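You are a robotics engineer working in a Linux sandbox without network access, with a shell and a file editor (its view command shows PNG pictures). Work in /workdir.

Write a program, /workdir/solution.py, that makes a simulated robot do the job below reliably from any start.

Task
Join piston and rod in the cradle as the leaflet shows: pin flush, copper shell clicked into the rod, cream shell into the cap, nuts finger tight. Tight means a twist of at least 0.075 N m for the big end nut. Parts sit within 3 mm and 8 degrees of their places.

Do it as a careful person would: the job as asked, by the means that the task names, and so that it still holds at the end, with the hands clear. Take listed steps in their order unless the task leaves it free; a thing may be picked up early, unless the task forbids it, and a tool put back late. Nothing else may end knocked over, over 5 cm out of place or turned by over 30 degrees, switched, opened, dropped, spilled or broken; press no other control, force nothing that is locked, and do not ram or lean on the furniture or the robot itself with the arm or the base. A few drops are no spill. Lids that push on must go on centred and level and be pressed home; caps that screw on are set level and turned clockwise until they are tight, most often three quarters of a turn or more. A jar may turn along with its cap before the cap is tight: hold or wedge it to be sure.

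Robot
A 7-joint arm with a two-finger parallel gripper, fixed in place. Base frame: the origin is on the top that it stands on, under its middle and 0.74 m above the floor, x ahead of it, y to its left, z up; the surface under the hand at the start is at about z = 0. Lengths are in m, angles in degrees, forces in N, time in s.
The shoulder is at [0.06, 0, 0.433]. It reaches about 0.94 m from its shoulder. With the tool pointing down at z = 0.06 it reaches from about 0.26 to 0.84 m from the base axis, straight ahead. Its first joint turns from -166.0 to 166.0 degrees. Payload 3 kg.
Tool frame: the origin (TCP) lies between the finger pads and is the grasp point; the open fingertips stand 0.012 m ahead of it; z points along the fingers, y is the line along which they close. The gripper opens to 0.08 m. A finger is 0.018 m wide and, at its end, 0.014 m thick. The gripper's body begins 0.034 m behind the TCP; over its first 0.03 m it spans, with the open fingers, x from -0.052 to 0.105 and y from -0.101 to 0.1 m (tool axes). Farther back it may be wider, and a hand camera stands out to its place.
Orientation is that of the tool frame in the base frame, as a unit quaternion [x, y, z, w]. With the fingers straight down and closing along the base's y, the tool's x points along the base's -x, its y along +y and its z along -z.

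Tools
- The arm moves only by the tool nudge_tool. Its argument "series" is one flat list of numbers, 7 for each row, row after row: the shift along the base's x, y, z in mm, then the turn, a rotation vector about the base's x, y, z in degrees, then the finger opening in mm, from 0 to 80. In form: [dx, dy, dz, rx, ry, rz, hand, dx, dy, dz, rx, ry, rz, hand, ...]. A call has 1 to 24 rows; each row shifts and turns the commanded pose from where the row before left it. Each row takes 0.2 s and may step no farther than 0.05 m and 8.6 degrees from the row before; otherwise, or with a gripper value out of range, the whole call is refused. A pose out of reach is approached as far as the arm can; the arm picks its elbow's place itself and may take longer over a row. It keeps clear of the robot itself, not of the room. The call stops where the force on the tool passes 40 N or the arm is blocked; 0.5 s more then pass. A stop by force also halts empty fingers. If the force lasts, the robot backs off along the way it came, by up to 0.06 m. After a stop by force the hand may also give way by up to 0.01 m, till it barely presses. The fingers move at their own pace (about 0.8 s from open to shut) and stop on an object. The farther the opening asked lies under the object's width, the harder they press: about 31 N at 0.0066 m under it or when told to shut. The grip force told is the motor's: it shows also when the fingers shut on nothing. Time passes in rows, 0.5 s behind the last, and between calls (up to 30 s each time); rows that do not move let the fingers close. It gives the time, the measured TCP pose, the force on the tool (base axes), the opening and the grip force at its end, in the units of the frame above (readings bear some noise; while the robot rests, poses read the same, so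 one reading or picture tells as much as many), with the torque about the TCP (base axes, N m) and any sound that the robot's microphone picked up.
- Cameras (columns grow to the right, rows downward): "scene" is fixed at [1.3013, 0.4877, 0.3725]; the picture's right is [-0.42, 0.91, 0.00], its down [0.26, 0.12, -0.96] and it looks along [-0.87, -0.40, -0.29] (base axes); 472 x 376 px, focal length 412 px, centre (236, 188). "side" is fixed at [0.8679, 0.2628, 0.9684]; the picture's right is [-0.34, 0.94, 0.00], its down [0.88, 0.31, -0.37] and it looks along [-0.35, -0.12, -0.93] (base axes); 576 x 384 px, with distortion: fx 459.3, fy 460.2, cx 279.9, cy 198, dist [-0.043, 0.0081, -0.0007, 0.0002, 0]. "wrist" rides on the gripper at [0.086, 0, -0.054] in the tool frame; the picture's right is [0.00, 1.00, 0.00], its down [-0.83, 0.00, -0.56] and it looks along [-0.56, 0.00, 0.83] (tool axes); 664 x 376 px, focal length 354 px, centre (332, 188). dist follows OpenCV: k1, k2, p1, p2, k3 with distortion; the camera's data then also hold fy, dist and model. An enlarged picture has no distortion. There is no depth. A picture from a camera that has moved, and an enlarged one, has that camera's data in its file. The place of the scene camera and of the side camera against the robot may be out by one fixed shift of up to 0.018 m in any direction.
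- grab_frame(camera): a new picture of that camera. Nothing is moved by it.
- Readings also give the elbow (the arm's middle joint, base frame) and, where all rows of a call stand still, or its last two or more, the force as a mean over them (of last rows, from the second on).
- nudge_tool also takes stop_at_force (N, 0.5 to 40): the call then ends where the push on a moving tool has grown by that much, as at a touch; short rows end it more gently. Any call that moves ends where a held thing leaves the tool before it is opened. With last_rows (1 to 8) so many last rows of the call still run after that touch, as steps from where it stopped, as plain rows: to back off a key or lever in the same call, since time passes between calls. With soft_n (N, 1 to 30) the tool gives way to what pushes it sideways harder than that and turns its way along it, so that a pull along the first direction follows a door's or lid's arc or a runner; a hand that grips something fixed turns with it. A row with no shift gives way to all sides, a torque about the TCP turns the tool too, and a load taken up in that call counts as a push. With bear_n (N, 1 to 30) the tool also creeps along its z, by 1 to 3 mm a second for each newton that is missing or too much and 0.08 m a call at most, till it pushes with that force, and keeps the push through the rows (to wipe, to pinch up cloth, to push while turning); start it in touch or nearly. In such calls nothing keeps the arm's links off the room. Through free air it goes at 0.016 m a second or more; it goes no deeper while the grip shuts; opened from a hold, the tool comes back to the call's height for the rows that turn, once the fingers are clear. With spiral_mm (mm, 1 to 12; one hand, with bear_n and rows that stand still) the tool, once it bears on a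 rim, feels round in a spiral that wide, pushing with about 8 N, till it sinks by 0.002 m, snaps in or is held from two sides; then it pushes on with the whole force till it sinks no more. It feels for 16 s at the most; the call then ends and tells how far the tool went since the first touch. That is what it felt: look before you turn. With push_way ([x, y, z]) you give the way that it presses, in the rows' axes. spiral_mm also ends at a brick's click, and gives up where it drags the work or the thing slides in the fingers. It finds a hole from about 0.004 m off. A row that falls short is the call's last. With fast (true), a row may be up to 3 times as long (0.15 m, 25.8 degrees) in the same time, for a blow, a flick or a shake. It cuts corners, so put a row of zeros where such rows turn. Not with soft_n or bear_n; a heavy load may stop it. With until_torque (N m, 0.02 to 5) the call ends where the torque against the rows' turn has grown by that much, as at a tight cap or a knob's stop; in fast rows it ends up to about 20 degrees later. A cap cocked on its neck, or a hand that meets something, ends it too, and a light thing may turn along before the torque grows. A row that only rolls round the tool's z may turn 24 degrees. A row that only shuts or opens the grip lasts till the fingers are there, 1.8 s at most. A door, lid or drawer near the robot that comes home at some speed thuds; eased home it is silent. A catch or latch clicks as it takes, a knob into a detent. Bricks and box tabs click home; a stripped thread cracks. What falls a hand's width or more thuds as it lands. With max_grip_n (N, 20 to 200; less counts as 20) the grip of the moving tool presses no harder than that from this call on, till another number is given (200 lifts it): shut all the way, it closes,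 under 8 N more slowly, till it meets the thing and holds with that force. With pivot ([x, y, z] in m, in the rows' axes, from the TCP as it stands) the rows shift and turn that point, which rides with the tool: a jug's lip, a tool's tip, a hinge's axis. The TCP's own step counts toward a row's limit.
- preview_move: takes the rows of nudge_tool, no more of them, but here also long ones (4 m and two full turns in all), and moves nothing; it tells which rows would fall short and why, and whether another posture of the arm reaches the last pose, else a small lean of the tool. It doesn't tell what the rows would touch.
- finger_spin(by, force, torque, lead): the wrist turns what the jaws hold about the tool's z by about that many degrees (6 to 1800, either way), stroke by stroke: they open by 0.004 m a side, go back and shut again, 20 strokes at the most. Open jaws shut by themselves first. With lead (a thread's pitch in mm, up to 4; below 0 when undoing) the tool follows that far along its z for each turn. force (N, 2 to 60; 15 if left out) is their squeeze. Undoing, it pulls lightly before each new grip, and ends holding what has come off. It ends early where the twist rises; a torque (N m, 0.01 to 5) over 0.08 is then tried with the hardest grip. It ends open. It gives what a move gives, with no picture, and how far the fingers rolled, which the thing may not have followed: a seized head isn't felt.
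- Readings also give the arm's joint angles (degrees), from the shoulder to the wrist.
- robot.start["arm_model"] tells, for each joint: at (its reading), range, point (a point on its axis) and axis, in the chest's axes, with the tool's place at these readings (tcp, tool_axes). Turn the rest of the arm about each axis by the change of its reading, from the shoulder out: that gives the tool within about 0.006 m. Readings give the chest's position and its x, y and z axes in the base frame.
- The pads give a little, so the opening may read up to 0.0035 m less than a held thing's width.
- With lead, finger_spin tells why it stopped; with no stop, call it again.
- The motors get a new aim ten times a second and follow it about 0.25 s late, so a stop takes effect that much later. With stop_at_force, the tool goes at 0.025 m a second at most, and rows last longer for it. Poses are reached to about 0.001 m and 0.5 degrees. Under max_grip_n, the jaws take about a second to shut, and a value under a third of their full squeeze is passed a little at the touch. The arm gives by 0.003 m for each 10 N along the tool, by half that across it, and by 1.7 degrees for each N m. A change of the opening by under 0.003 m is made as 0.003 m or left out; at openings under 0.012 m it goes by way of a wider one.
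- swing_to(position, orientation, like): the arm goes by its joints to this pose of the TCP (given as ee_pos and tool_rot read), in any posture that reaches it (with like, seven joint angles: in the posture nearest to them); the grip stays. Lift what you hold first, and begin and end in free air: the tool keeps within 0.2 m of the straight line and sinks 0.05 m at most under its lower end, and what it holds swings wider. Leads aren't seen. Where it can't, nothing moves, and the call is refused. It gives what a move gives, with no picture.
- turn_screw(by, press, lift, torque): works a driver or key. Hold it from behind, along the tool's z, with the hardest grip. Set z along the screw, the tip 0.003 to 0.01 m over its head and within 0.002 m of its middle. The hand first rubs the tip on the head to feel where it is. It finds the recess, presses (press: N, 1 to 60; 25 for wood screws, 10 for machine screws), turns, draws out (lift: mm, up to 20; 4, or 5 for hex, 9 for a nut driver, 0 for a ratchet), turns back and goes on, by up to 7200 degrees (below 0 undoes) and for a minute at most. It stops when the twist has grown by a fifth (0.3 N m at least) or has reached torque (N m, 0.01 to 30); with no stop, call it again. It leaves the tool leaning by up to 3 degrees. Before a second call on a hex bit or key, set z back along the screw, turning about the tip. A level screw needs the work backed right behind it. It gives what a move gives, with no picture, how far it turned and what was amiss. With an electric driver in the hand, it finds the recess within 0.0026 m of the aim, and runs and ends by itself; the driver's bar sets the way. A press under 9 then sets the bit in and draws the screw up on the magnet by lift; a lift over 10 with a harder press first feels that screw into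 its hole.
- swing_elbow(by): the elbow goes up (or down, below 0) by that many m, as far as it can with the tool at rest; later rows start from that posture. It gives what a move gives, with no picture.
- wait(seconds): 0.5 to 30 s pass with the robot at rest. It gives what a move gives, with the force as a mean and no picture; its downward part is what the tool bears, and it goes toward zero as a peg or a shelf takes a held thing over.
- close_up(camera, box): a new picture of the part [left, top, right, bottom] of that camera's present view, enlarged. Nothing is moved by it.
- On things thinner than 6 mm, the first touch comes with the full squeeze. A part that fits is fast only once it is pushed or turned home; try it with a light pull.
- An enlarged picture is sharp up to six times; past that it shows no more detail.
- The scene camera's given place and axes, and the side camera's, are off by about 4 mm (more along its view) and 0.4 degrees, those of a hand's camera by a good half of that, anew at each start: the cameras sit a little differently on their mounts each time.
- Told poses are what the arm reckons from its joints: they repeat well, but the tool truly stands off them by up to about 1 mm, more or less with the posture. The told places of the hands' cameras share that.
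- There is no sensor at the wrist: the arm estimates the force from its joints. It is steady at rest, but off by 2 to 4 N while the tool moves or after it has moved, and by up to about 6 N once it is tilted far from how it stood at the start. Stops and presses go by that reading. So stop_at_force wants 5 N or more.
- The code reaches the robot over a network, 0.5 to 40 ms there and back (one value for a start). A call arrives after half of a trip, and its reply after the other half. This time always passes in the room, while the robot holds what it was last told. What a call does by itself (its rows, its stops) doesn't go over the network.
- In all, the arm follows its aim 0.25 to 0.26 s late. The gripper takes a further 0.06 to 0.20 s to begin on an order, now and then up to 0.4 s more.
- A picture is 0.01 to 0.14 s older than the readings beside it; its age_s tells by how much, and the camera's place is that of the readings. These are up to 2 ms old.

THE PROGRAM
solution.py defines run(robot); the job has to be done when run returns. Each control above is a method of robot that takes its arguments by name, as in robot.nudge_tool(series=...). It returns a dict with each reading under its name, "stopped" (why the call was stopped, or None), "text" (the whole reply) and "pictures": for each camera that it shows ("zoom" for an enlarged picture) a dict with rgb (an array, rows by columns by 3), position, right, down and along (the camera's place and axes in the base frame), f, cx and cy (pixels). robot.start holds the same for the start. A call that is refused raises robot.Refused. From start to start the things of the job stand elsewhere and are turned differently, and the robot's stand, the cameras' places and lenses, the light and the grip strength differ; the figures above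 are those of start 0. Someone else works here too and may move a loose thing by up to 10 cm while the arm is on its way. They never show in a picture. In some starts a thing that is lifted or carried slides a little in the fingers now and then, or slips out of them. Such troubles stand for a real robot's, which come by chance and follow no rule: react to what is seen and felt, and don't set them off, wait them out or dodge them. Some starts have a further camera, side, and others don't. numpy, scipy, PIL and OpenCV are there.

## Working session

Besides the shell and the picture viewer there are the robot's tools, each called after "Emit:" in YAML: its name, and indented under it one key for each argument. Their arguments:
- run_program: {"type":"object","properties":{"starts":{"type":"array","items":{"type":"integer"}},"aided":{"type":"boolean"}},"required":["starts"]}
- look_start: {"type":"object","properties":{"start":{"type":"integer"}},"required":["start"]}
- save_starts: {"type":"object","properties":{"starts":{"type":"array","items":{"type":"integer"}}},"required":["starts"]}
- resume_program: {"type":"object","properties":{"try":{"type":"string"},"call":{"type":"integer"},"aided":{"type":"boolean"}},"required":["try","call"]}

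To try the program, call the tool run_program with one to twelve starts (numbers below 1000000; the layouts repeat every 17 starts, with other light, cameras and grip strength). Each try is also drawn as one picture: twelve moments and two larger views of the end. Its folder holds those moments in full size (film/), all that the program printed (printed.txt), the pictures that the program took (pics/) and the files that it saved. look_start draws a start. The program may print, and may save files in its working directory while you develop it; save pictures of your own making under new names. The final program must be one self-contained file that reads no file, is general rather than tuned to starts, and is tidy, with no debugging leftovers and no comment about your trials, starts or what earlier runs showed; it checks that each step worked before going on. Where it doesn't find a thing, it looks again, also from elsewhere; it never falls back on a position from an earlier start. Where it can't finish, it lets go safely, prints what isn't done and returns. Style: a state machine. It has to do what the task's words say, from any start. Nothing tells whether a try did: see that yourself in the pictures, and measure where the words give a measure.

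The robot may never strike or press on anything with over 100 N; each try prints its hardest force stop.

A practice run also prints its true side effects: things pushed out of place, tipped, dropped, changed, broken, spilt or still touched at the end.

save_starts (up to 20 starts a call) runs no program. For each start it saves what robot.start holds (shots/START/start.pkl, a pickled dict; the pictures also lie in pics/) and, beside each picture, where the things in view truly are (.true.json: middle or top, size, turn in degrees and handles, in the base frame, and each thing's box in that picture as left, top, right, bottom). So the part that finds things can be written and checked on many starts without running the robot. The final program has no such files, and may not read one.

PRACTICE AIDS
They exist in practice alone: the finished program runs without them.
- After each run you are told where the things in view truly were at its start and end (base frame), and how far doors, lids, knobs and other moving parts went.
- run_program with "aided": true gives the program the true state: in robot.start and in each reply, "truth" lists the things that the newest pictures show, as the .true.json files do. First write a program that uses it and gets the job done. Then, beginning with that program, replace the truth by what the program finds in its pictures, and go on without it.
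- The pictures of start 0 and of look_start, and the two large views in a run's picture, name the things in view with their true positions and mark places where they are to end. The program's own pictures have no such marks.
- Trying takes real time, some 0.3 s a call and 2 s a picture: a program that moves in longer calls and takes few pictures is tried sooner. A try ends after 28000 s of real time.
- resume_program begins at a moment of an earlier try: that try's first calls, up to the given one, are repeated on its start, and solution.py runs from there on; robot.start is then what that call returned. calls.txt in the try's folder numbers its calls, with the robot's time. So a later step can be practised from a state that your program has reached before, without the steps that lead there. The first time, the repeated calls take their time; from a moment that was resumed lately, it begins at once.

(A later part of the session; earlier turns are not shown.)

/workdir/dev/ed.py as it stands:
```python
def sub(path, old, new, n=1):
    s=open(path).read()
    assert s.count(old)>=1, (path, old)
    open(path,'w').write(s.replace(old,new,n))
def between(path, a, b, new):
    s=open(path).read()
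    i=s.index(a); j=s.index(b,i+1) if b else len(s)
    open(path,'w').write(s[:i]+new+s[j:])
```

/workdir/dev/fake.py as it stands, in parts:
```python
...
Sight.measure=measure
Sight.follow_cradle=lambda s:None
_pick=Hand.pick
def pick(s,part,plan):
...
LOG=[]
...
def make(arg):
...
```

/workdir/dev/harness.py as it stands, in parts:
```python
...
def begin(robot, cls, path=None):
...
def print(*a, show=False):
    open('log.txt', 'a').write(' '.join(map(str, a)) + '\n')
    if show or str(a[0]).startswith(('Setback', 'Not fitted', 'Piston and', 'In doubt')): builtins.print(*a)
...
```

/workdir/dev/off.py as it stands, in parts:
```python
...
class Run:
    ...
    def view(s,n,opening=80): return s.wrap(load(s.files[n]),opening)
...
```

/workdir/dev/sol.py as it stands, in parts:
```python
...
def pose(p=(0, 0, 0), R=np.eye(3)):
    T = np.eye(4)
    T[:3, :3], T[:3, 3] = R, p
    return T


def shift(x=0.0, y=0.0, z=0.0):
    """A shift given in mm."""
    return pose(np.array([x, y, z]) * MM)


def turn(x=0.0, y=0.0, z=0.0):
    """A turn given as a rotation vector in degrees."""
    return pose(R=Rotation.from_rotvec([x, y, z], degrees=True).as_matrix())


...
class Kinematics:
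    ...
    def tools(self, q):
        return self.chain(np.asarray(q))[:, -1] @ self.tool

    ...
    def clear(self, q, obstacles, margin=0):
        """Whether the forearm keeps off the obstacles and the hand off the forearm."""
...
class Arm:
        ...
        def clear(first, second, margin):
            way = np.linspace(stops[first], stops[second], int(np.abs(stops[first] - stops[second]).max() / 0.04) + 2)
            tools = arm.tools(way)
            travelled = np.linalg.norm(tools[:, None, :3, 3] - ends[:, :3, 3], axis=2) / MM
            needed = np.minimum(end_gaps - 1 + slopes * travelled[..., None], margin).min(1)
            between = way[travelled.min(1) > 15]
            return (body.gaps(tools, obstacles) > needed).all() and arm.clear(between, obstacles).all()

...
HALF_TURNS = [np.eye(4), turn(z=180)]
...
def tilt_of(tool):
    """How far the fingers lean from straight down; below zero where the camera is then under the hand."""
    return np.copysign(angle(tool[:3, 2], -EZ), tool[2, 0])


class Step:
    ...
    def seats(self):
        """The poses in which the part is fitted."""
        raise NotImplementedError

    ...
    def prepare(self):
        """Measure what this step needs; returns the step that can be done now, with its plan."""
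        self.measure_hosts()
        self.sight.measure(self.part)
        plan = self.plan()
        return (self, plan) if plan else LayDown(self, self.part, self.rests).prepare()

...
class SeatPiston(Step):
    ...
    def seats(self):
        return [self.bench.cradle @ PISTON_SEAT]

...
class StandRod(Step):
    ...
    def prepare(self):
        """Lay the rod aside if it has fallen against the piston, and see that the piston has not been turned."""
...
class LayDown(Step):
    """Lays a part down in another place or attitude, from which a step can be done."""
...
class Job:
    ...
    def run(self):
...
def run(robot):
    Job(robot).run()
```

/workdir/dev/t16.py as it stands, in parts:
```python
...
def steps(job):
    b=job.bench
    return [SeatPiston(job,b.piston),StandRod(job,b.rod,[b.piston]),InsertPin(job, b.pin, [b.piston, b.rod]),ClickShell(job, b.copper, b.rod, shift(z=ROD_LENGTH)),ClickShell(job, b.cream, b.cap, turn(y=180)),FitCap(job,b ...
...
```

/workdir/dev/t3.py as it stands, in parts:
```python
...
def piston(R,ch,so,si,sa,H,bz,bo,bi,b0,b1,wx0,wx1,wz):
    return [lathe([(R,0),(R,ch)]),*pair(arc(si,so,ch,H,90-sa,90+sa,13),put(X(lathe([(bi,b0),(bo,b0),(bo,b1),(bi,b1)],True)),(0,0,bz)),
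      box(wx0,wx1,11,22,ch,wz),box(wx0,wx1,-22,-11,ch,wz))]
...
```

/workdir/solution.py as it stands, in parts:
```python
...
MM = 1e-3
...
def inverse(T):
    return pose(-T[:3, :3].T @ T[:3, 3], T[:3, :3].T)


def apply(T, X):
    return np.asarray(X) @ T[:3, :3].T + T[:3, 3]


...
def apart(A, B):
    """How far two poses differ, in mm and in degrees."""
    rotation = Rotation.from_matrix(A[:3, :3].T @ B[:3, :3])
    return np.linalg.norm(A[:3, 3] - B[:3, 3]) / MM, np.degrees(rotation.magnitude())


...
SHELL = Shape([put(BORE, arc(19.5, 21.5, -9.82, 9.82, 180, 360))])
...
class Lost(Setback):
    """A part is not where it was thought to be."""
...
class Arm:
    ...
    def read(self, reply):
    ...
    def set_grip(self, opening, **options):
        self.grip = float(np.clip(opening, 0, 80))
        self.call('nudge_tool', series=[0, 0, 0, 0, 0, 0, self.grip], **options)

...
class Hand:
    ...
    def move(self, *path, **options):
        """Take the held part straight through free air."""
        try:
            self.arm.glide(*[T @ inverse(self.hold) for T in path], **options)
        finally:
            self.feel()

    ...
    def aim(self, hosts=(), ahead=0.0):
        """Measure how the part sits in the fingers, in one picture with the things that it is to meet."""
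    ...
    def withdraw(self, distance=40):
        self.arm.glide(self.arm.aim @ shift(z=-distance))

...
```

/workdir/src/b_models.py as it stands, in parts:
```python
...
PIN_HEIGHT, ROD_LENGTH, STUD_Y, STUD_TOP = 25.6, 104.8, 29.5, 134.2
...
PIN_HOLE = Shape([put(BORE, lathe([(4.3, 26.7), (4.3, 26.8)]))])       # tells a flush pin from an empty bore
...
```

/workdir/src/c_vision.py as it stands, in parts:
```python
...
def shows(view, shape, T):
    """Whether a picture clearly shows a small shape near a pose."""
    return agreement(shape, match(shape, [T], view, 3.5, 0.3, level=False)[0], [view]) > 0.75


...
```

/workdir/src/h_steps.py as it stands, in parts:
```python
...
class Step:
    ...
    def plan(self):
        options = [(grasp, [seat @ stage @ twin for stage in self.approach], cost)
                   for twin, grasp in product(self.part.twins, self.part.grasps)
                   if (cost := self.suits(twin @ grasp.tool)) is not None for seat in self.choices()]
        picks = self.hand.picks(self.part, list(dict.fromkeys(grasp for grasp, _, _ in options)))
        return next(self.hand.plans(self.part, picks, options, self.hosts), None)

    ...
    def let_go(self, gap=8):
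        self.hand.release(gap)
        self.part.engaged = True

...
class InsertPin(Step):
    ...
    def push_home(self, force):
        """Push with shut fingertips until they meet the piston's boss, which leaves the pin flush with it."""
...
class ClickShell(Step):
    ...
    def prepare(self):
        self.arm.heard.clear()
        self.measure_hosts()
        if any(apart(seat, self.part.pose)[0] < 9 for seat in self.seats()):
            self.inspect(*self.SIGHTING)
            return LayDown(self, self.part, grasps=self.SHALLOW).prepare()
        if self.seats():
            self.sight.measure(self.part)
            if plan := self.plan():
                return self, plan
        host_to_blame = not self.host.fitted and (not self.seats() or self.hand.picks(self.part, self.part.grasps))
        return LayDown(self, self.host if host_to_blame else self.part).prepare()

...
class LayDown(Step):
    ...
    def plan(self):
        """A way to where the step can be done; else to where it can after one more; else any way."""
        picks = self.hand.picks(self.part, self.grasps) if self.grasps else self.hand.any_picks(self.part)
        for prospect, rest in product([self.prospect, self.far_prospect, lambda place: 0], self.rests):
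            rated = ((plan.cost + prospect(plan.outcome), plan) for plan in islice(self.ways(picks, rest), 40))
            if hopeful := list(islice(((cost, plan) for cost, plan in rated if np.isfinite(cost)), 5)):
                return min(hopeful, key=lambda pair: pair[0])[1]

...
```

```bash
cd /workdir/dev; python3 - <<'E'
from ed import sub
sub('fake.py',"Sight.follow_cradle=lambda s:None","Sight.follow_cradle=lambda s:None\nInsertPin.convinced=lambda s,seen:True")
E
cat > t_nest.py <<'E'
from fake import *
for arg in sys.argv[1:]:
    for k in (3,4):
        LOG.clear(); job=make(arg); step=job.steps[k]
        job.stop=lambda s: s.task is step
        try: job.run()
        except StopIteration: pass
        out=[]
        for a in (-55,-25,0,10,40):
            step.part.pose=step.seats()[0]@turn(x=a); t=time.time()
            try: p=LayDown(step,step.part,grasps=step.SHALLOW).prepare()[1]; out.append(f'{a}: c{p.cost:.1f} t{tilt_of(p.tools[0]):.0f} up{p.outcome[2,:3].round(1)} {time.time()-t:.0f}s')
            except Setback as e: out.append(f'{a}: none')
        print(arg,step.part.name,out,flush=True)
E
(python3 t_nest.py 3 6 9 > /tmp/n1.txt &  python3 t_nest.py 8 13 14 > /tmp/n2.txt; wait); cat /tmp/n1.txt /tmp/n2.txt
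cat > t_hole2.py <<'E'
from off import *
for name,st,a,b in [('049_start3',532,618,621),('049_start4',None,549,553)]:
    import os
    st=max(n for n in (int(s.split('_')[-1][:-4]) for s in glob.glob('/workdir/runs/'+name+'/state_*.pkl')) if n<a)
    R=Run(name,st); B=R.bench; views=[R.view(a,60),R.view(b,60)]
    for x in (0,30,-30,200):
        print(name,x,[bool(shows(v,PIN_HOLE,B.piston.pose@shift(x=x,z=PIN_HEIGHT)@e)) for v in views for e in HALF_TURNS])
E
python3 t_hole2.py
```

```text
3 copper shell ['-55: c7.6 t-12 up[0. 0. 1.] 1s', '-25: c6.4 t-12 up[0. 0. 1.] 2s', '0: c5.0 t7 up[0. 0. 1.] 2s', '10: c4.8 t7 up[0. 0. 1.] 2s', '40: c4.8 t7 up[0. 0. 1.] 1s']
3 cream shell ['-55: c4.5 t-25 up[0. 0. 1.] 1s', '-25: c4.5 t35 up[0. 0. 1.] 2s', '0: c4.2 t30 up[0. 0. 1.] 1s', '10: c4.3 t20 up[0. 0. 1.] 1s', '40: c4.6 t30 up[0. 0. 1.] 1s']
6 copper shell ['-55: c8.8 t-12 up[0. 0. 1.] 2s', '-25: c7.9 t-12 up[0. 0. 1.] 2s', '0: c6.0 t7 up[0. 0. 1.] 2s', '10: c5.8 t7 up[0. 0. 1.] 2s', '40: c5.5 t7 up[0. 0. 1.] 2s']
6 cream shell ['-55: c5.3 t-15 up[0. 0. 1.] 2s', '-25: c4.4 t15 up[0. 0. 1.] 2s', '0: c4.3 t20 up[0. 0. 1.] 2s', '10: c4.4 t20 up[0. 0. 1.] 2s', '40: c4.6 t20 up[0. 0. 1.] 2s']
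9 copper shell ['-55: c9.2 t-12 up[0. 0. 1.] 2s', '-25: c8.0 t2 up[0. 0. 1.] 1s', '0: c5.6 t7 up[0. 0. 1.] 1s', '10: c5.6 t7 up[0. 0. 1.] 1s', '40: c5.9 t7 up[0. 0. 1.] 1s']
9 cream shell ['-55: c3.7 t-35 up[0. 0. 1.] 1s', '-25: c3.5 t35 up[0. 0. 1.] 1s', '0: c3.4 t30 up[0. 0. 1.] 1s', '10: c3.5 t20 up[0. 0. 1.] 2s', '40: c4.0 t-0 up[0. 0. 1.] 1s']
8 copper shell ['-55: c8.8 t-12 up[0. 0. 1.] 1s', '-25: c7.9 t-12 up[0. 0. 1.] 2s', '0: c5.8 t7 up[0. 0. 1.] 2s', '10: c5.7 t7 up[0. 0. 1.] 2s', '40: c5.5 t7 up[0. 0. 1.] 2s']
8 cream shell ['-55: c5.4 t35 up[0. 0. 1.] 2s', '-25: c4.9 t15 up[0. 0. 1.] 2s', '0: c4.7 t30 up[0. 0. 1.] 2s', '10: c4.7 t30 up[0. 0. 1.] 2s', '40: c4.8 t30 up[0. 0. 1.] 1s']
13 copper shell ['-55: c7.8 t-12 up[0. 0. 1.] 2s', '-25: c6.0 t-12 up[0. 0. 1.] 2s', '0: c4.7 t7 up[0. 0. 1.] 2s', '10: c4.6 t7 up[0. 0. 1.] 2s', '40: c4.6 t7 up[0. 0. 1.] 2s']
13 cream shell ['-55: c3.5 t-25 up[0. 0. 1.] 2s', '-25: c3.4 t5 up[0. 0. 1.] 2s', '0: c3.6 t30 up[0. 0. 1.] 2s', '10: c3.6 t-10 up[0. 0. 1.] 2s', '40: c4.2 t20 up[0. 0. 1.] 2s']
14 copper shell ['-55: c9.8 t-12 up[0. 0. 1.] 1s', '-25: c7.8 t-12 up[0. 0. 1.] 1s', '0: c5.3 t7 up[0. 0. 1.] 1s', '10: c5.3 t7 up[0. 0. 1.] 1s', '40: c5.5 t7 up[0. 0. 1.] 1s']
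14 cream shell ['-55: c5.4 t-25 up[0. 0. 1.] 2s', '-25: c4.4 t5 up[0. 0. 1.] 2s', '0: c4.3 t20 up[0. 0. 1.] 2s', '10: c4.3 t20 up[0. 0. 1.] 2s', '40: c4.4 t-10 up[0. 0. 1.] 2s']
049_start3 0 [False, False, False, False]
049_start3 30 [False, False, False, False]
049_start3 -30 [False, False, False, False]
049_start3 200 [False, False, False, False]
049_start4 0 [True, False, False, True]
049_start4 30 [False, False, False, False]
049_start4 -30 [False, False, False, False]
049_start4 200 [False, False, False, False]
```

```bash
cd /workdir/dev; python3 - <<'E'
from ed import sub
sub('../src/h_steps.py',"""        if any(apart(seat, self.part.pose)[0] < 9 for seat in self.seats()):
""","""        if any(np.linalg.norm(apply(seat, SHELL.middle) - self.part.middle) < 14 * MM for seat in self.seats()):
""")
E
cat > r_askew.py <<'E'

# practice: let the shells fall into their bowls, and the pin fall in front of the bore
MAX_SETBACKS = 24
class Askew(Dev):
    def fit(self):
        task = self.task; key = ('drops', task.part.name)
        if not isinstance(task, (ClickShell, InsertPin)) or self.rounds[key]: return super().fit()
        self.rounds[key] += 1
        rng = np.random.default_rng([int(self.bench.board[1, 3] * 1e4) % 1000, self.arm.robot.n])
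        if isinstance(task, InsertPin):
            self.hand.move(self.plan.path[1]); task.let_go(); self.hand.withdraw()
            task.part.pose = self.plan.path[2]; task.push_home(6)
            print('pin let go for practice', show=True)
            return self.check
        self.hand.move(self.plan.path[1]); self.hand.aim(task.hosts, 0.012)
        self.hand.move(self.plan.path[1] @ shift(y=rng.choice([-1, 1]) * rng.uniform(1, 3.5), z=-4))
        self.arm.set_grip(40); self.hand.part = None
        raise Lost(task.part, 'was let go for practice')
    def trace_fall(self):
        part = self.fall[0]; r = super().trace_fall()
        if part.pose is not None: print('perched', part.name, self.arm.robot.n, (apply(inverse(self.bench.cradle), part.middle) / MM).round(), part.pose[2, :3], show=True)
        return r
def run(robot):
    try: begin(robot, Askew).run()
    except Exception: print(traceback.format_exc(), show=True)
E
cd ..; ./build.sh dev/harness.py dev/r_askew.py; python3 -c "import ast;ast.parse(open('solution.py').read())"
```

```text
(no output)
```

Emit:
run_program:
  starts: [1,4,6,8,9,12,13,16]

```text
start 1: the program ran to its end; ended at 1870 s after 1086 calls; force stops 0; side effects: none; picture: runs/050_start1/film.png
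truly, at the start (base frame, m): slipper piston middle [0.181, 0.305, 0.036], turned -27.0 degrees; forged rod middle [0.273, 0.139, 0.022], turned -54.0 degrees; bright piston pin middle [0.499, 0.52, 0.02], turned -43.0 degrees; big end cap middle [0.457, 0.483, 0.027], turned 38.0 degrees; copper rod shell middle [0.562, 0.307, 0.011], turned 152.0 degrees; cream cap shell middle [0.426, 0.438, 0.023], turned 79.0 degrees; big end nut middle [0.489, 0.346, 0.019], turned 69.0 degrees; big end nut middle [0.715, 0.483, 0.007], turned -142.0 degrees; piston cradle middle [0.343, 0.35, 0.089], turned 45.0 degrees; piston job board middle [0.357, 0.336, 0.012], turned 45.0 degrees; piston leaflet middle [0.192, 0.617, 0.133], turned 56.0 degrees
truly, at the end (base frame, m): slipper piston middle [0.343, 0.35, 0.069], turned -135.0 degrees; forged rod middle [0.338, 0.355, 0.132], turned -136.0 degrees; bright piston pin middle [0.343, 0.349, 0.071], turned -45.0 degrees; big end cap middle [0.332, 0.361, 0.19], turned 45.0 degrees; copper rod shell middle [0.335, 0.358, 0.164], turned -135.0 degrees; cream cap shell middle [0.332, 0.36, 0.186], turned 44.0 degrees; big end nut middle [0.352, 0.34, 0.205], turned -122.0 degrees; big end nut middle [0.311, 0.382, 0.198], turned -120.0 degrees; piston cradle middle [0.343, 0.35, 0.089], turned 45.0 degrees
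pin let go for practice
Setback: the pin is not in its place.
Setback: the copper shell was let go for practice.
perched copper shell 506 [ -2.  11. 166.] [0.   0.12 0.99]
Setback: the cream shell was let go for practice.
perched cream shell 683 [175.  13.  33.] [ 0. -0.  1.]
Piston and rod are joined.

start 4: the program ran to its end; ended at 2166 s after 1307 calls; force stops 0; side effects: none; picture: runs/050_start4/film.png
truly, at the start (base frame, m): slipper piston middle [0.262, 0.134, 0.036], turned 45.0 degrees; forged rod middle [0.344, 0.068, 0.022], turned -52.0 degrees; bright piston pin middle [0.569, 0.449, 0.02], turned -42.0 degrees; big end cap middle [0.445, 0.419, 0.027], turned -160.0 degrees; copper rod shell middle [0.591, 0.276, 0.023], turned -63.0 degrees; cream cap shell middle [0.465, 0.108, 0.023], turned 58.0 degrees; big end nut middle [0.57, 0.155, 0.007], turned 156.0 degrees; big end nut middle [0.515, 0.418, 0.019], turned -18.0 degrees; piston cradle middle [0.414, 0.279, 0.089], turned 45.0 degrees; piston job board middle [0.428, 0.265, 0.012], turned 45.0 degrees
truly, at the end (base frame, m): slipper piston middle [0.414, 0.279, 0.069], turned 44.0 degrees; forged rod middle [0.408, 0.284, 0.132], turned -136.0 degrees; bright piston pin middle [0.414, 0.279, 0.071], turned -46.0 degrees; big end cap middle [0.402, 0.29, 0.19], turned 44.0 degrees; copper rod shell middle [0.405, 0.287, 0.164], turned 44.0 degrees; cream cap shell middle [0.403, 0.289, 0.186], turned -138.0 degrees; big end nut middle [0.422, 0.27, 0.205], turned 117.0 degrees; big end nut middle [0.382, 0.312, 0.198], turned -63.0 degrees; piston cradle middle [0.414, 0.28, 0.089], turned 45.0 degrees
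pin let go for practice
Setback: the pin is not in its place.
Setback: the copper shell was let go for practice.
perched copper shell 445 [ -1.   6. 174.] [-0.    0.63  0.77]
Setback: the copper shell has slipped out of the fingers.
perched copper shell 477 [ -0.  12. 165.] [ 0.   -0.12  0.99]
Setback: the cream shell was let go for practice.
perched cream shell 663 [ 181. -112.   34.] [0.   0.2  0.98]
Setback: the cream shell has slipped out of the fingers.
Setback: the cream shell has slipped out of the fingers.
Setback: the cap has slipped out of the fingers.
Setback: the cap has slipped out of the fingers.
Piston and rod are joined.

start 6: the program ran to its end; ended at 2107 s after 1293 calls; force stops 0; side effects: none; picture: runs/050_start6/film.png
truly, at the start (base frame, m): slipper piston middle [0.562, 0.227, 0.036], turned -59.0 degrees; forged rod middle [0.344, 0.068, 0.022], turned -57.0 degrees; bright piston pin middle [0.569, 0.449, 0.02], turned -43.0 degrees; big end cap middle [0.285, 0.197, 0.027], turned -54.0 degrees; copper rod shell middle [0.688, 0.283, 0.011], turned 37.0 degrees; cream cap shell middle [0.731, 0.339, 0.011], turned 138.0 degrees; big end nut middle [0.545, 0.378, 0.019], turned 32.0 degrees; big end nut middle [0.495, 0.419, 0.019], turned 106.0 degrees; piston cradle middle [0.414, 0.279, 0.089], turned 45.0 degrees; piston job board middle [0.428, 0.265, 0.012], turned 45.0 degrees
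truly, at the end (base frame, m): slipper piston middle [0.414, 0.279, 0.069], turned -136.0 degrees; forged rod middle [0.408, 0.284, 0.132], turned -136.0 degrees; bright piston pin middle [0.414, 0.279, 0.071], turned -46.0 degrees; big end cap middle [0.403, 0.29, 0.19], turned 44.0 degrees; copper rod shell middle [0.405, 0.287, 0.164], turned 42.0 degrees; cream cap shell middle [0.403, 0.29, 0.186], turned 44.0 degrees; big end nut middle [0.382, 0.312, 0.198], turned 1.0 degrees; big end nut middle [0.422, 0.269, 0.205], turned 59.0 degrees; piston cradle middle [0.414, 0.279, 0.089], turned 45.0 degrees
Setback: the rod has slipped out of the fingers.
Setback: the pin has slipped out of the fingers.
pin let go for practice
Setback: the pin is not in its place.
Setback: the pin has slipped out of the fingers.
perched pin 455 [54.  1. 48.] [ 0.72 -0.    0.7 ]
Setback: the copper shell has slipped out of the fingers.
Setback: the copper shell was let go for practice.
perched copper shell 682 [ -1.  12. 169.] [ 0.   -0.06  1.  ]
Setback: the cream shell was let go for practice.
perched cream shell 941 [-149.   32.   32.] [0. 0. 1.]
Piston and rod are joined.

start 8: the program ran to its end; ended at 2108 s after 1271 calls; force stops 0; side effects: none; picture: runs/050_start8/film.png
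truly, at the start (base frame, m): slipper piston middle [0.262, 0.134, 0.036], turned 45.0 degrees; forged rod middle [0.344, 0.068, 0.022], turned -51.0 degrees; bright piston pin middle [0.569, 0.449, 0.02], turned -44.0 degrees; big end cap middle [0.54, 0.143, 0.021], turned 66.0 degrees; copper rod shell middle [0.76, 0.427, 0.011], turned 96.0 degrees; cream cap shell middle [0.59, 0.301, 0.023], turned 152.0 degrees; big end nut middle [0.501, 0.343, 0.019], turned -121.0 degrees; big end nut middle [0.36, 0.369, 0.019], turned 117.0 degrees; piston leaflet middle [0.18, 0.498, 0.133], turned 50.0 degrees
truly, at the end (base frame, m): slipper piston middle [0.414, 0.279, 0.069], turned 44.0 degrees; forged rod middle [0.408, 0.284, 0.132], turned -136.0 degrees; bright piston pin middle [0.414, 0.279, 0.071], turned 134.0 degrees; big end cap middle [0.403, 0.29, 0.19], turned -136.0 degrees; copper rod shell middle [0.405, 0.287, 0.164], turned -136.0 degrees; cream cap shell middle [0.403, 0.29, 0.186], turned -135.0 degrees; big end nut middle [0.382, 0.312, 0.198], turned -180.0 degrees; big end nut middle [0.422, 0.27, 0.205], turned 58.0 degrees; piston cradle middle [0.414, 0.279, 0.089], turned 45.0 degrees
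truly, parts that move: crane pump handle turns from 0 (shut) to 40 (open) degrees: -0 at the start, -0 to -0 on the way, -0 at the end
pin let go for practice
Setback: the pin is not in its place.
Setback: the copper shell was let go for practice.
perched copper shell 535 [ -1.  16. 178.] [0.   0.99 0.13]
Setback: the cream shell was let go for practice.
perched cream shell 713 [-181. -130.   32.] [-0. -0.  1.]
Setback: the cap is not where it seemed to be.
Setback: the first nut is not where it seemed to be.
Piston and rod are joined.

start 9: the program ran to its end; ended at 1477 s after 998 calls; force stops 0; side effects: none; picture: runs/050_start9/film.png
truly, at the start (base frame, m): slipper piston middle [0.505, 0.039, 0.032], turned -63.0 degrees; forged rod middle [0.344, -0.002, 0.022], turned -72.0 degrees; bright piston pin middle [0.569, 0.379, 0.02], turned -43.0 degrees; big end cap middle [0.568, 0.129, 0.027], turned 79.0 degrees; copper rod shell middle [0.636, 0.167, 0.012], turned 38.0 degrees; cream cap shell middle [0.506, 0.303, 0.023], turned -33.0 degrees; big end nut middle [0.539, 0.188, 0.019], turned -108.0 degrees; big end nut middle [0.454, 0.325, 0.019], turned 96.0 degrees; piston cradle middle [0.414, 0.209, 0.089], turned 45.0 degrees; piston job board middle [0.428, 0.195, 0.012], turned 45.0 degrees
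truly, at the end (base frame, m): slipper piston middle [0.413, 0.208, 0.07], turned 45.0 degrees; forged rod middle [0.408, 0.214, 0.132], turned -136.0 degrees; bright piston pin middle [0.413, 0.208, 0.071], turned -45.0 degrees; big end cap middle [0.568, 0.129, 0.027], turned 79.0 degrees; copper rod shell middle [0.404, 0.437, 0.011], turned 160.0 degrees; cream cap shell middle [0.506, 0.303, 0.023], turned -33.0 degrees; big end nut middle [0.539, 0.188, 0.019], turned -108.0 degrees; big end nut middle [0.454, 0.325, 0.019], turned 96.0 degrees; piston cradle middle [0.414, 0.209, 0.089], turned 45.0 degrees
Setback: the rod has slipped out of the fingers.
Setback: the rod has slipped out of the fingers.
pin let go for practice
Setback: the pin is not in its place.
Setback: the copper shell has slipped out of the fingers.
Setback: the copper shell has slipped out of the fingers.
Setback: the copper shell was let go for practice.
perched copper shell 762 [ -1.  12. 166.] [0.   0.12 0.99]
Setback: the copper shell has slipped out of the fingers.
Setback: the fingers did not get the copper shell.
Setback: the copper shell cannot be got at.
Setback: the copper shell cannot be got at.
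Setback: the copper shell cannot be got at.
Setback: the copper shell cannot be got at.
Setback: the copper shell cannot be got at.
Not fitted: copper shell, cream shell, cap, first nut, second nut.

start 12: the program ran to its end; ended at 2210 s after 1370 calls; force stops 0; side effects: none; picture: runs/050_start12/film.png
truly, at the start (base frame, m): slipper piston middle [0.303, 0.178, 0.036], turned -63.0 degrees; forged rod middle [0.344, 0.068, 0.022], turned -52.0 degrees; bright piston pin middle [0.569, 0.449, 0.02], turned -41.0 degrees; big end cap middle [0.501, 0.072, 0.015], turned -44.0 degrees; copper rod shell middle [0.486, 0.148, 0.023], turned -59.0 degrees; cream cap shell middle [0.599, 0.231, 0.023], turned 44.0 degrees; big end nut middle [0.738, 0.458, 0.007], turned 135.0 degrees; big end nut middle [0.615, 0.551, 0.007], turned 171.0 degrees; piston cradle middle [0.414, 0.279, 0.089], turned 45.0 degrees; piston job board middle [0.428, 0.265, 0.012], turned 45.0 degrees
truly, at the end (base frame, m): slipper piston middle [0.414, 0.279, 0.069], turned 44.0 degrees; forged rod middle [0.408, 0.284, 0.132], turned -136.0 degrees; bright piston pin middle [0.414, 0.279, 0.071], turned 134.0 degrees; big end cap middle [0.403, 0.29, 0.19], turned 44.0 degrees; copper rod shell middle [0.405, 0.287, 0.164], turned -136.0 degrees; cream cap shell middle [0.403, 0.29, 0.186], turned 44.0 degrees; big end nut middle [0.382, 0.312, 0.198], turned -120.0 degrees; big end nut middle [0.422, 0.27, 0.205], turned -1.0 degrees; piston cradle middle [0.414, 0.279, 0.089], turned 45.0 degrees
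pin let go for practice
Setback: the pin is not in its place.
Setback: the copper shell was let go for practice.
Setback: the copper shell is nowhere to be seen.
Setback: the cream shell was let go for practice.
perched cream shell 822 [ -85. -208.   21.] [-0. -0.  1.]
Setback: the second nut is not on its stud.
Piston and rod are joined.

start 13: the program ran to its end; ended at 2744 s after 1742 calls; force stops 0; side effects: none; picture: runs/050_start13/film.png
truly, at the start (base frame, m): slipper piston middle [0.34, 0.23, 0.036], turned 90.0 degrees; forged rod middle [0.445, 0.241, 0.022], turned -12.0 degrees; bright piston pin middle [0.335, 0.67, 0.02], turned 3.0 degrees; big end cap middle [0.508, 0.571, 0.027], turned 15.0 degrees; copper rod shell middle [0.36, 0.33, 0.023], turned -92.0 degrees; cream cap shell middle [0.391, 0.575, 0.023], turned -4.0 degrees; big end nut middle [0.466, 0.361, 0.019], turned -14.0 degrees; big end nut middle [0.534, 0.47, 0.007], turned 176.0 degrees
truly, at the end (base frame, m): slipper piston middle [0.346, 0.44, 0.069], turned 90.0 degrees; forged rod middle [0.338, 0.44, 0.132], turned 89.0 degrees; bright piston pin middle [0.346, 0.441, 0.071], turned 0.0 degrees; big end cap middle [0.33, 0.44, 0.19], turned 89.0 degrees; copper rod shell middle [0.334, 0.44, 0.164], turned 89.0 degrees; cream cap shell middle [0.33, 0.44, 0.186], turned 90.0 degrees; big end nut middle [0.3, 0.44, 0.198], turned -77.0 degrees; big end nut middle [0.358, 0.439, 0.205], turned 163.0 degrees; piston cradle middle [0.345, 0.44, 0.089], turned 90.0 degrees
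pin let go for practice
Setback: the pin is not in its place.
Setback: the pin has slipped out of the fingers.
Setback: the copper shell has slipped out of the fingers.
Setback: the copper shell has slipped out of the fingers.
Setback: the copper shell has slipped out of the fingers.
Setback: the copper shell was let go for practice.
perched copper shell 910 [ -0.  14. 170.] [-0.  0.  1.]
Setback: the copper shell has slipped out of the fingers.
Setback: the cream shell has slipped out of the fingers.
Setback: the cream shell was let go for practice.
perched cream shell 1235 [ 131. -163.   32.] [0. 0. 1.]
Setback: the cap has slipped out of the fingers.
Piston and rod are joined.

start 16: the program ran to its end; ended at 1670 s after 976 calls; force stops 0; side effects: none; picture: runs/050_start16/film.png
truly, at the start (base frame, m): slipper piston middle [0.201, 0.211, 0.036], turned 67.0 degrees; forged rod middle [0.273, 0.068, 0.022], turned -57.0 degrees; bright piston pin middle [0.499, 0.449, 0.02], turned -42.0 degrees; big end cap middle [0.511, 0.243, 0.027], turned 36.0 degrees; copper rod shell middle [0.477, 0.209, 0.023], turned 13.0 degrees; cream cap shell middle [0.512, 0.331, 0.023], turned 85.0 degrees; big end nut middle [0.58, 0.545, 0.007], turned 18.0 degrees; big end nut middle [0.321, 0.407, 0.019], turned -71.0 degrees; piston cradle middle [0.343, 0.279, 0.089], turned 45.0 degrees; piston job board middle [0.357, 0.265, 0.012], turned 45.0 degrees
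truly, at the end (base frame, m): slipper piston middle [0.343, 0.279, 0.069], turned 44.0 degrees; forged rod middle [0.338, 0.284, 0.132], turned -137.0 degrees; bright piston pin middle [0.344, 0.279, 0.071], turned 133.0 degrees; big end cap middle [0.332, 0.289, 0.19], turned 43.0 degrees; copper rod shell middle [0.335, 0.287, 0.164], turned 43.0 degrees; cream cap shell middle [0.332, 0.288, 0.186], turned 45.0 degrees; big end nut middle [0.351, 0.269, 0.205], turned -1.0 degrees; big end nut middle [0.311, 0.312, 0.198], turned 175.0 degrees; piston cradle middle [0.343, 0.279, 0.089], turned 45.0 degrees
pin let go for practice
Setback: the pin is not in its place.
Setback: the copper shell was let go for practice.
perched copper shell 488 [ -1.  12. 166.] [ 0.   -0.13  0.99]
Setback: the cream shell was let go for practice.
perched cream shell 619 [  93. -145.   33.] [-0.  0.  1.]
Piston and rod are joined.
```

```bash
cd /workdir
grep -v 'measure failed\|redness\|cradle fit' runs/050_start9/log.txt | grep -A42 'copper shell was let go' | cut -c1-200; echo; grep -v 'measure failed\|redness\|cradle fit' runs/050_start12/log.txt | grep -B14 -A22 'not on its stud' | cut -c1-200
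```

```text
Setback: the copper shell was let go for practice.
== saved 756 t 1072.0 real 1358 cpu 280
  track copper shell [758, 762] 0.77/329 moved [-0.18 -3.56 -2.27] [-8.   -0.37 -0.24] sway [-0.27 -0.25  0.13]
  track copper shell [758, 762] 0.85/337 moved [-0.27 -0.43 -0.88] [-0.76  0.62  0.  ] sway [-0.24  0.2   0.14]
  measure copper shell [758, 762] 0.85/337 [ -0.55  11.64 165.91] up [0.   0.12 0.99] moved [  1.46  -1.06 -20.52]
perched copper shell 762 [ -1.  12. 166.] [0.   0.12 0.99]
== saved 762 t 1083.5 real 1375 cpu 285
  track rod [766, 769] 0.66/185 moved [-0.05  0.12  0.22] [ 0.09 -0.08 -0.73] sway [-0.09 -0.09  0.11]
  track copper shell [771, 774] 0.92/474 moved [0.05 0.31 0.93] [-0.05 -0.01  0.02] sway [-0.14  0.09  0.1 ]
inspect copper shell [0.05 0.32 0.93] [-0.05 -0.01  0.02]
plan LayDown copper shell cost 5.7 w19.6 skew (0, 0, 0) tilt 7 > -0 [ 26.   3.   6. 155. -20.  21. -83.] [ 30.  47.  -3. 109.   6.  24. -97.]
  track copper shell [781] 0.96/161 moved [0.09 0.01 0.04] [-0.04 -0.09  0.03] sway [-0. -0. -0.]
 #788 swing_to   [425.6 230.9 251. ] F [-0.5, -1.8, 0.2] T [0.15, -0.11, -0.16] o0.0/34.2 [26, 0, 7, 151, -10, 29, -91] the held thing left the tool; the commanded pose is now the measured one ['heard
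Setback: the copper shell has slipped out of the fingers.
== saved 793 t 1131.7 real 1424 cpu 293
  track copper shell [804, 807] 0.33/-7 moved [0.43 0.06 0.12] [ 0.43 -0.47  0.46] sway [0.03 0.02 0.  ]
  track copper shell [804, 807] 0.36/3 moved [ 0.44  0.03 -0.02] [0.19 0.29 0.41] sway [0.03 0.02 0.  ]
  track copper shell [824, 827] 0.37/18 moved [-0.62 -0.63 -2.08] [ 0.27  0.93 -1.21] sway [ 0.   -0.01  0.  ]
  track copper shell [824, 827] 0.38/20 moved [-0.04 -0.08 -0.  ] [0.   0.11 0.01] sway [ 0.02 -0.01  0.02]
  track copper shell [833, 836] 0.39/17 moved [-0.07 -0.22  0.1 ] [-0.91 -0.04 -0.02] sway [ 0.04 -0.02 -0.04]
  track copper shell [833, 836] 0.37/11 moved [-0.05 -0.07  0.03] [-0.31  0.17 -0.14] sway [ 0.03 -0.01 -0.03]
== saved 836 t 1200.7 real 1509 cpu 322
  track copper shell [872, 876] 0.95/534 moved [ 0.01 -0.    0.01] [-0.01 -0.   -0.  ] sway [-0.28  0.01  0.03]
  track copper shell [872, 876] 0.95/534 moved [ 0. -0.  0.] [-0.  0. -0.] sway [-0.28  0.01  0.03]
  measure copper shell [872, 876] 0.94/531 [138.29 154.8   10.67] up [0. 0. 1.] moved [-3.65  3.1  -6.89]
== saved 876 t 1236.3 real 1556 cpu 332
  track rod [880, 882] 0.67/185 moved [ 0.26 -0.1  -0.09] [-0.04 -0.11  0.49] sway [-0.    0.13 -0.09]
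  track copper shell [885, 889] 0.95/540 moved [0.01 0.   0.  ] [ 0.01 -0.    0.  ] sway [-0.27  0.12  0.04]
  track copper shell [885, 889] 0.95/540 moved [ 0. -0. -0.] [-0. -0. -0.] sway [-0.27  0.12  0.04]
  measure copper shell [885, 889] 0.95/540 [138.28 154.99  10.9 ] up [-0.  0.  1.] moved [-0.14  0.12  0.23]
plan LayDown copper shell cost 9.0 w43 skew [-10   0   0] tilt 37 > 36 [ 40.  46.  -1. 109.  49.  50.  17.] [ 18.  49.   0. 100.  48.  51.  41.]
  track copper shell [892] 0.99/216 moved [-0.32 -0.32 -0.15] [ 0.15 -0.08 -0.03] sway [-0. -0.  0.]
Setback: the fingers did not get the copper shell.
== saved 902 t 1282.1 real 1600 cpu 341
  track rod [905, 908] 0.67/209 moved [-0.04  0.15 -0.04] [ 0.09  0.01 -0.12] sway [-0.19 -0.16 -0.02]
  track copper shell [912, 916] 0.93/527 moved [ 0.01 -0.    0.  ] [ 0.  0. -0.] sway [-0.22  0.2   0.16]
  track copper shell [912, 916] 0.93/527 moved [ 0. -0.  0.] [-0. -0. -0.] sway [-0.22  0.2   0.16]
  measure copper shell [912, 916] 0.93/526 [154.74 167.66  10.79] up [ 0. -0.  1.] moved [ 2.65 20.6  -0.11]
Setback: the copper shell cannot be got at.
== saved 921 t 1318.8 real 1636 cpu 351
  track rod [924, 927] 0.66/203 moved [-0.04  0.03 -0.05] [ 0.03 -0.02  0.07] sway [-0.17 -0.2   0.03]
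  track copper shell [931, 935] 0.95/534 moved [-0.    0.   -0.03] [ 0.  0. -0.] sway [-0.05  0.    0.08]
  track copper shell [931, 935] 0.95/534 moved [ 0.  0. -0.] [-0. -0. -0.] sway [-0.05  0.    0.08]

== saved 1159 t 1778.5 real 2266 cpu 437
  track rod [1162, 1165] 0.70/144 moved [-0.03 -0.15  0.12] [ 0.08 -0.04 -0.37] sway [-0.17 -0.07  0.19]
  track second nut [1168, 1171] 0.85/341 moved [-0.   -0.    0.02] [ 0.01  0.   -0.03] sway [-0.04  0.1   0.02]
  track second nut [1168, 1171] 0.85/341 moved [ 0. -0.  0.] [-0. -0. -0.] sway [-0.04  0.1   0.02]
  measure second nut [1168, 1171] 0.85/339 [180.41  29.79  18.37] up [ 0. -0.  1.] moved [-0.07  0.25 -0.03]
plan RunNut second nut cost 2.0 w13 skew (0, 0, 0) tilt 0 > 8 [ 39.  48.   4. 105.  -6.  28. -43.] [ 38.   2.   0. 147. -15.  32. -53.]
  track second nut [1174] 0.89/169 moved [ 0.1   0.12 -0.14] [-0.03  0.11 -0.02] sway [-0.  0.  0.]
  track second nut [1190] 0.67/75 moved [-0.24 -0.11  0.07] [-0.1   0.04 -0.03] sway [0.09 0.01 0.  ]
  track second nut [1193] 0.67/74 moved [-0.53  0.03 -0.14] [-0.04  0.35 -0.01] sway [-0.16 -0.02  0.08]
 #1195 nudge_tool [ 0.58 -0.64 -6.44  0.    0.    0.  ] g0 {'stop_at_force': 6} [419.7 271.8 227.1] F [1.2, 0.8, -4.0] T [-0.29, -0.07, 0.33] o12.0/39.1  stopped in row 3: FORCE's line, as far along a
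push second nut 1.65 0.4
 #1196 finger_spin  {'by': 1080.0, 'force': 20, 'lead': 1.25, 'torque': 0.15} [417.3 271.7 227.7] F [-1.1, -1.8, 0.1] T [0.0, -0.06, 0.3] o0.0/0.1  the grip shut on nothing ['heard: thud', 'fingers ro
spin 1080 [-2.47  1.13 22.68] -180 -79
  track second nut [1200] 0.22/-42 moved [ 2.13 -0.93 -8.65] [ -0.23   0.72 141.07] sway [0.05 0.1  0.01]
Setback: the second nut is not on its stud.
== saved 1205 t 1854.9 real 2334 cpu 444
  track second nut [1240, 1243] 0.76/230 moved [0.01 0.03 0.01] [ 0.   -0.01  0.  ] sway [ 0.04 -0.02 -0.01]
  track second nut [1240, 1243] 0.76/230 moved [0. 0. 0.] [ 0. -0. -0.] sway [ 0.04 -0.02 -0.01]
  measure second nut [1240, 1243] 0.75/225 [-216.61 -221.97    6.62] up [0. 1. 0.] moved [0.65 0.17 0.67]
== saved 1243 t 1885.8 real 2369 cpu 452
  track rod [1246, 1249] 0.63/125 moved [ 0.43  0.04 -0.05] [-0.01 -0.23  0.43] sway [-0.08  0.08  0.14]
  track second nut [1251, 1254] 0.78/286 moved [ 0.   -0.02 -0.01] [-0.01  0.   -0.  ] sway [-0.11  0.01 -0.02]
  track second nut [1251, 1254] 0.78/286 moved [ 0. -0. -0.] [-0. -0.  0.] sway [-0.11  0.01 -0.02]
  measure second nut [1251, 1254] 0.79/287 [-216.7  -222.22    6.92] up [-0.  1.  0.] moved [ 0.11 -0.24  0.3 ]
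plan LayDown second nut cost 4.5 w15 skew (0, 0, 0) tilt -50 > 40 [ -31.   47.   11.  119.   16.   60. -164.] [ 11.  42.   1. 118.  31.  56.  16.]
  track second nut [1259] 0.96/160 moved [-0.27 -0.04  0.12] [-0.05  0.02 -0.01] sway [-0. -0.  0.]
 #1261 nudge_tool [-13.97  16.28 -18.     0.     0.     0.  ] g25 {'stop_at_force': 7} [423.7 -37.1  14.7] F [-0.4, -1.0, 1.8] T [-0.31, -0.08, 0.15] o24.1/0.1  stopped in row 12: FORCE's line, as far
  track second nut [1272] 0.89/157 moved [ 0.05 -0.7  -0.03] [0.05 0.01 0.02] sway [ 0.02 -0.06 -0.  ]
push second nut 0.51 0.4
  track second nut [1278, 1281] 0.84/330 moved [-0.02 -0.01  0.03] [ 0.   -0.02  0.04] sway [ 0.04 -0.05 -0.03]
  track second nut [1278, 1281] 0.84/330 moved [-0. -0.  0.] [0. 0. 0.] sway [ 0.04 -0.05 -0.03]
  measure second nut [1278, 1281] 0.84/329 [ -40.07 -130.27   18.4 ] up [-0. -0. -1.] moved [ 0.14 -0.24 -0.31]
== saved 1281 t 1947.3 real 2425 cpu 463
  track rod [1283, 1285] 0.74/165 moved [-0.03 -0.13 -0.05] [-0.16 -0.05  0.65] sway [-0.22  0.19 -0.19]
  track second nut [1288, 1292] 0.86/346 moved [-0. -0. -0.] [0.   0.01 0.  ] sway [0.03 0.25 0.02]
  track second nut [1288, 1292] 0.86/346 moved [-0. -0. -0.] [-0.  0.  0.] sway [0.03 0.25 0.02]
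  measure second nut [1288, 1292] 0.86/345 [ -40.08 -130.27   18.55] up [-0. -0. -1.] moved [-0.01 -0.01  0.15]
```

```bash
cd /workdir; grep -v 'redness\|cradle fit' runs/050_start8/log.txt | grep -B6 -A8 'Setback: the .* is not where' | cut -c1-200; cat dev/t_swhy.py
```

```text
push cream shell 5.99 0.1
  track cream shell [744, 747] 0.85/403 moved [ 0.   -0.33 -0.63] [ 0.4   0.17 -0.05] sway [ 0.21  0.1  -0.1 ]
  track cream shell [744, 747] 0.85/403 moved [ 0.   -0.01 -0.02] [-0.  0.  0.] sway [ 0.22  0.1  -0.11]
  measure cream shell [744, 747] 0.85/401 [ -59.07 -130.52   31.42] up [ 0.   -0.03  1.  ] moved [1.03 0.29 8.67]
== saved 747 t 1070.6 real 1342 cpu 276
  measure failed the cap is not where it seemed to be 749 [-180.9  -129.57   27.06]
Setback: the cap is not where it seemed to be.
== saved 755 t 1084.3 real 1354 cpu 278
  track cap [791, 795] 0.75/195 moved [-0.01  0.   -0.01] [-0.01 -0.09  0.  ] sway [ 0.2   0.17 -0.02]
  track cap [791, 795] 0.75/195 moved [ 0. -0.  0.] [-0.   -0.01  0.  ] sway [ 0.2   0.17 -0.02]
  measure cap [791, 795] 0.76/203 [ -59.3  -130.21   27.21] up [-0.  0. -1.] moved [-0.35  0.21 -0.4 ]
== saved 795 t 1121.4 real 1403 cpu 288
  track cap [799, 802] 0.77/211 moved [-0.01  0.    0.03] [ 0.01 -0.05  0.01] sway [ 0.09  0.13 -0.02]
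  track cap [799, 802] 0.77/211 moved [-0. -0.  0.] [-0. -0.  0.] sway [ 0.09  0.13 -0.02]
  measure cap [799, 802] 0.76/210 [ -59.53 -130.23   26.9 ] up [-0.  0. -1.] moved [-0.15 -0.17 -0.32]
--
push cap 1.66 0.3
  track cap [1008, 1010] 0.66/177 moved [ 0.1   0.78 -0.01] [-0.15  0.12  0.52] sway [-0.06 -0.08  0.12]
inspect cap [ 0.07  0.74 -0.01] [-0.15  0.12  0.52]
== saved 1010 t 1437.9 real 1786 cpu 352
  track rod [1012, 1015] 0.67/161 moved [-0.04 -0.1   0.17] [-0.14  0.03  0.31] sway [-0.3  -0.02  0.5 ]
  measure failed the first nut is not where it seemed to be 1017 [106.75 -17.06  18.54]
Setback: the first nut is not where it seemed to be.
== saved 1022 t 1455.5 real 1806 cpu 356
  track first nut [1058, 1062] 0.86/344 moved [ 0.02  0.02 -0.04] [ 0.02 -0.06  0.02] sway [-0.29  0.14  0.03]
  track first nut [1058, 1062] 0.86/344 moved [ 0.  0. -0.] [ 0. -0.  0.] sway [-0.29  0.14  0.03]
  measure first nut [1058, 1062] 0.86/343 [ 99.57 -78.08  18.55] up [ 0. -0.  1.] moved [-1.25  0.33  2.53]
== saved 1062 t 1490.4 real 1856 cpu 367
  track rod [1065, 1067] 0.66/148 moved [-0.06  0.04 -0.05] [ 0.06 -0.08 -0.14] sway [-0.1  -0.01  0.26]
  track first nut [1069, 1074] 0.88/362 moved [ 0.01 -0.01 -0.  ] [0.01 0.05 0.24] sway [-0.    0.17  0.04]
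  track first nut [1069, 1074] 0.88/362 moved [ 0. -0. -0.] [-0.    0.    0.01] sway [-0.    0.17  0.04]
"""usage: t_swhy.py run/state.pkl part_index"""
from fake import *
job=from_state(sys.argv[1]); b=job.bench; h=job.hand; part=b.parts[int(sys.argv[2])]
gs=part.grasps+part.other_grasps
gs+= [Grasp(g.tool @ shift(x=side * aside), g.width, g.cost, side * np.array(skew)) for g,(*skew,aside),side in product(gs,sum(map(list,h.MAKESHIFTS),[]),(1,-1)) if g.width<65] if len(sys.argv)>3 else []
T=np.array([part.pose@g.taking for g in gs]); up=T[:,2,2]<0.3; T=T[up]; gs=[g for g,u in zip(gs,up) if u]
op=np.array([g.opening for g in gs]); room=np.zeros(len(gs))
for o in set(op): room[op==o]=np.min([h.room(T[op==o]@shift(z=-z),o,[part]) for z in (0,20,42)],0)
print('base',(part.middle/MM).round(),'cradle',(apply(inverse(b.cradle),part.middle)/MM).round(),'axes',(inverse(b.cradle)@part.pose)[:3,[0,2]].T.round(2).tolist(),'free',(room>0).sum(),'picks',len(h.picks(part,gs)),len(h.any_picks(part)))
for i in np.argsort(-room)[:8]:
    print('  w',gs[i].width,gs[i].skew,'room',room[i].round(1),'tilt',round(tilt_of(T[i])),(b.cradle[:3,:3].T@T[i][:3,2]).round(2),end=''); why(job,[T[i]],gs[i].opening,[part])
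```

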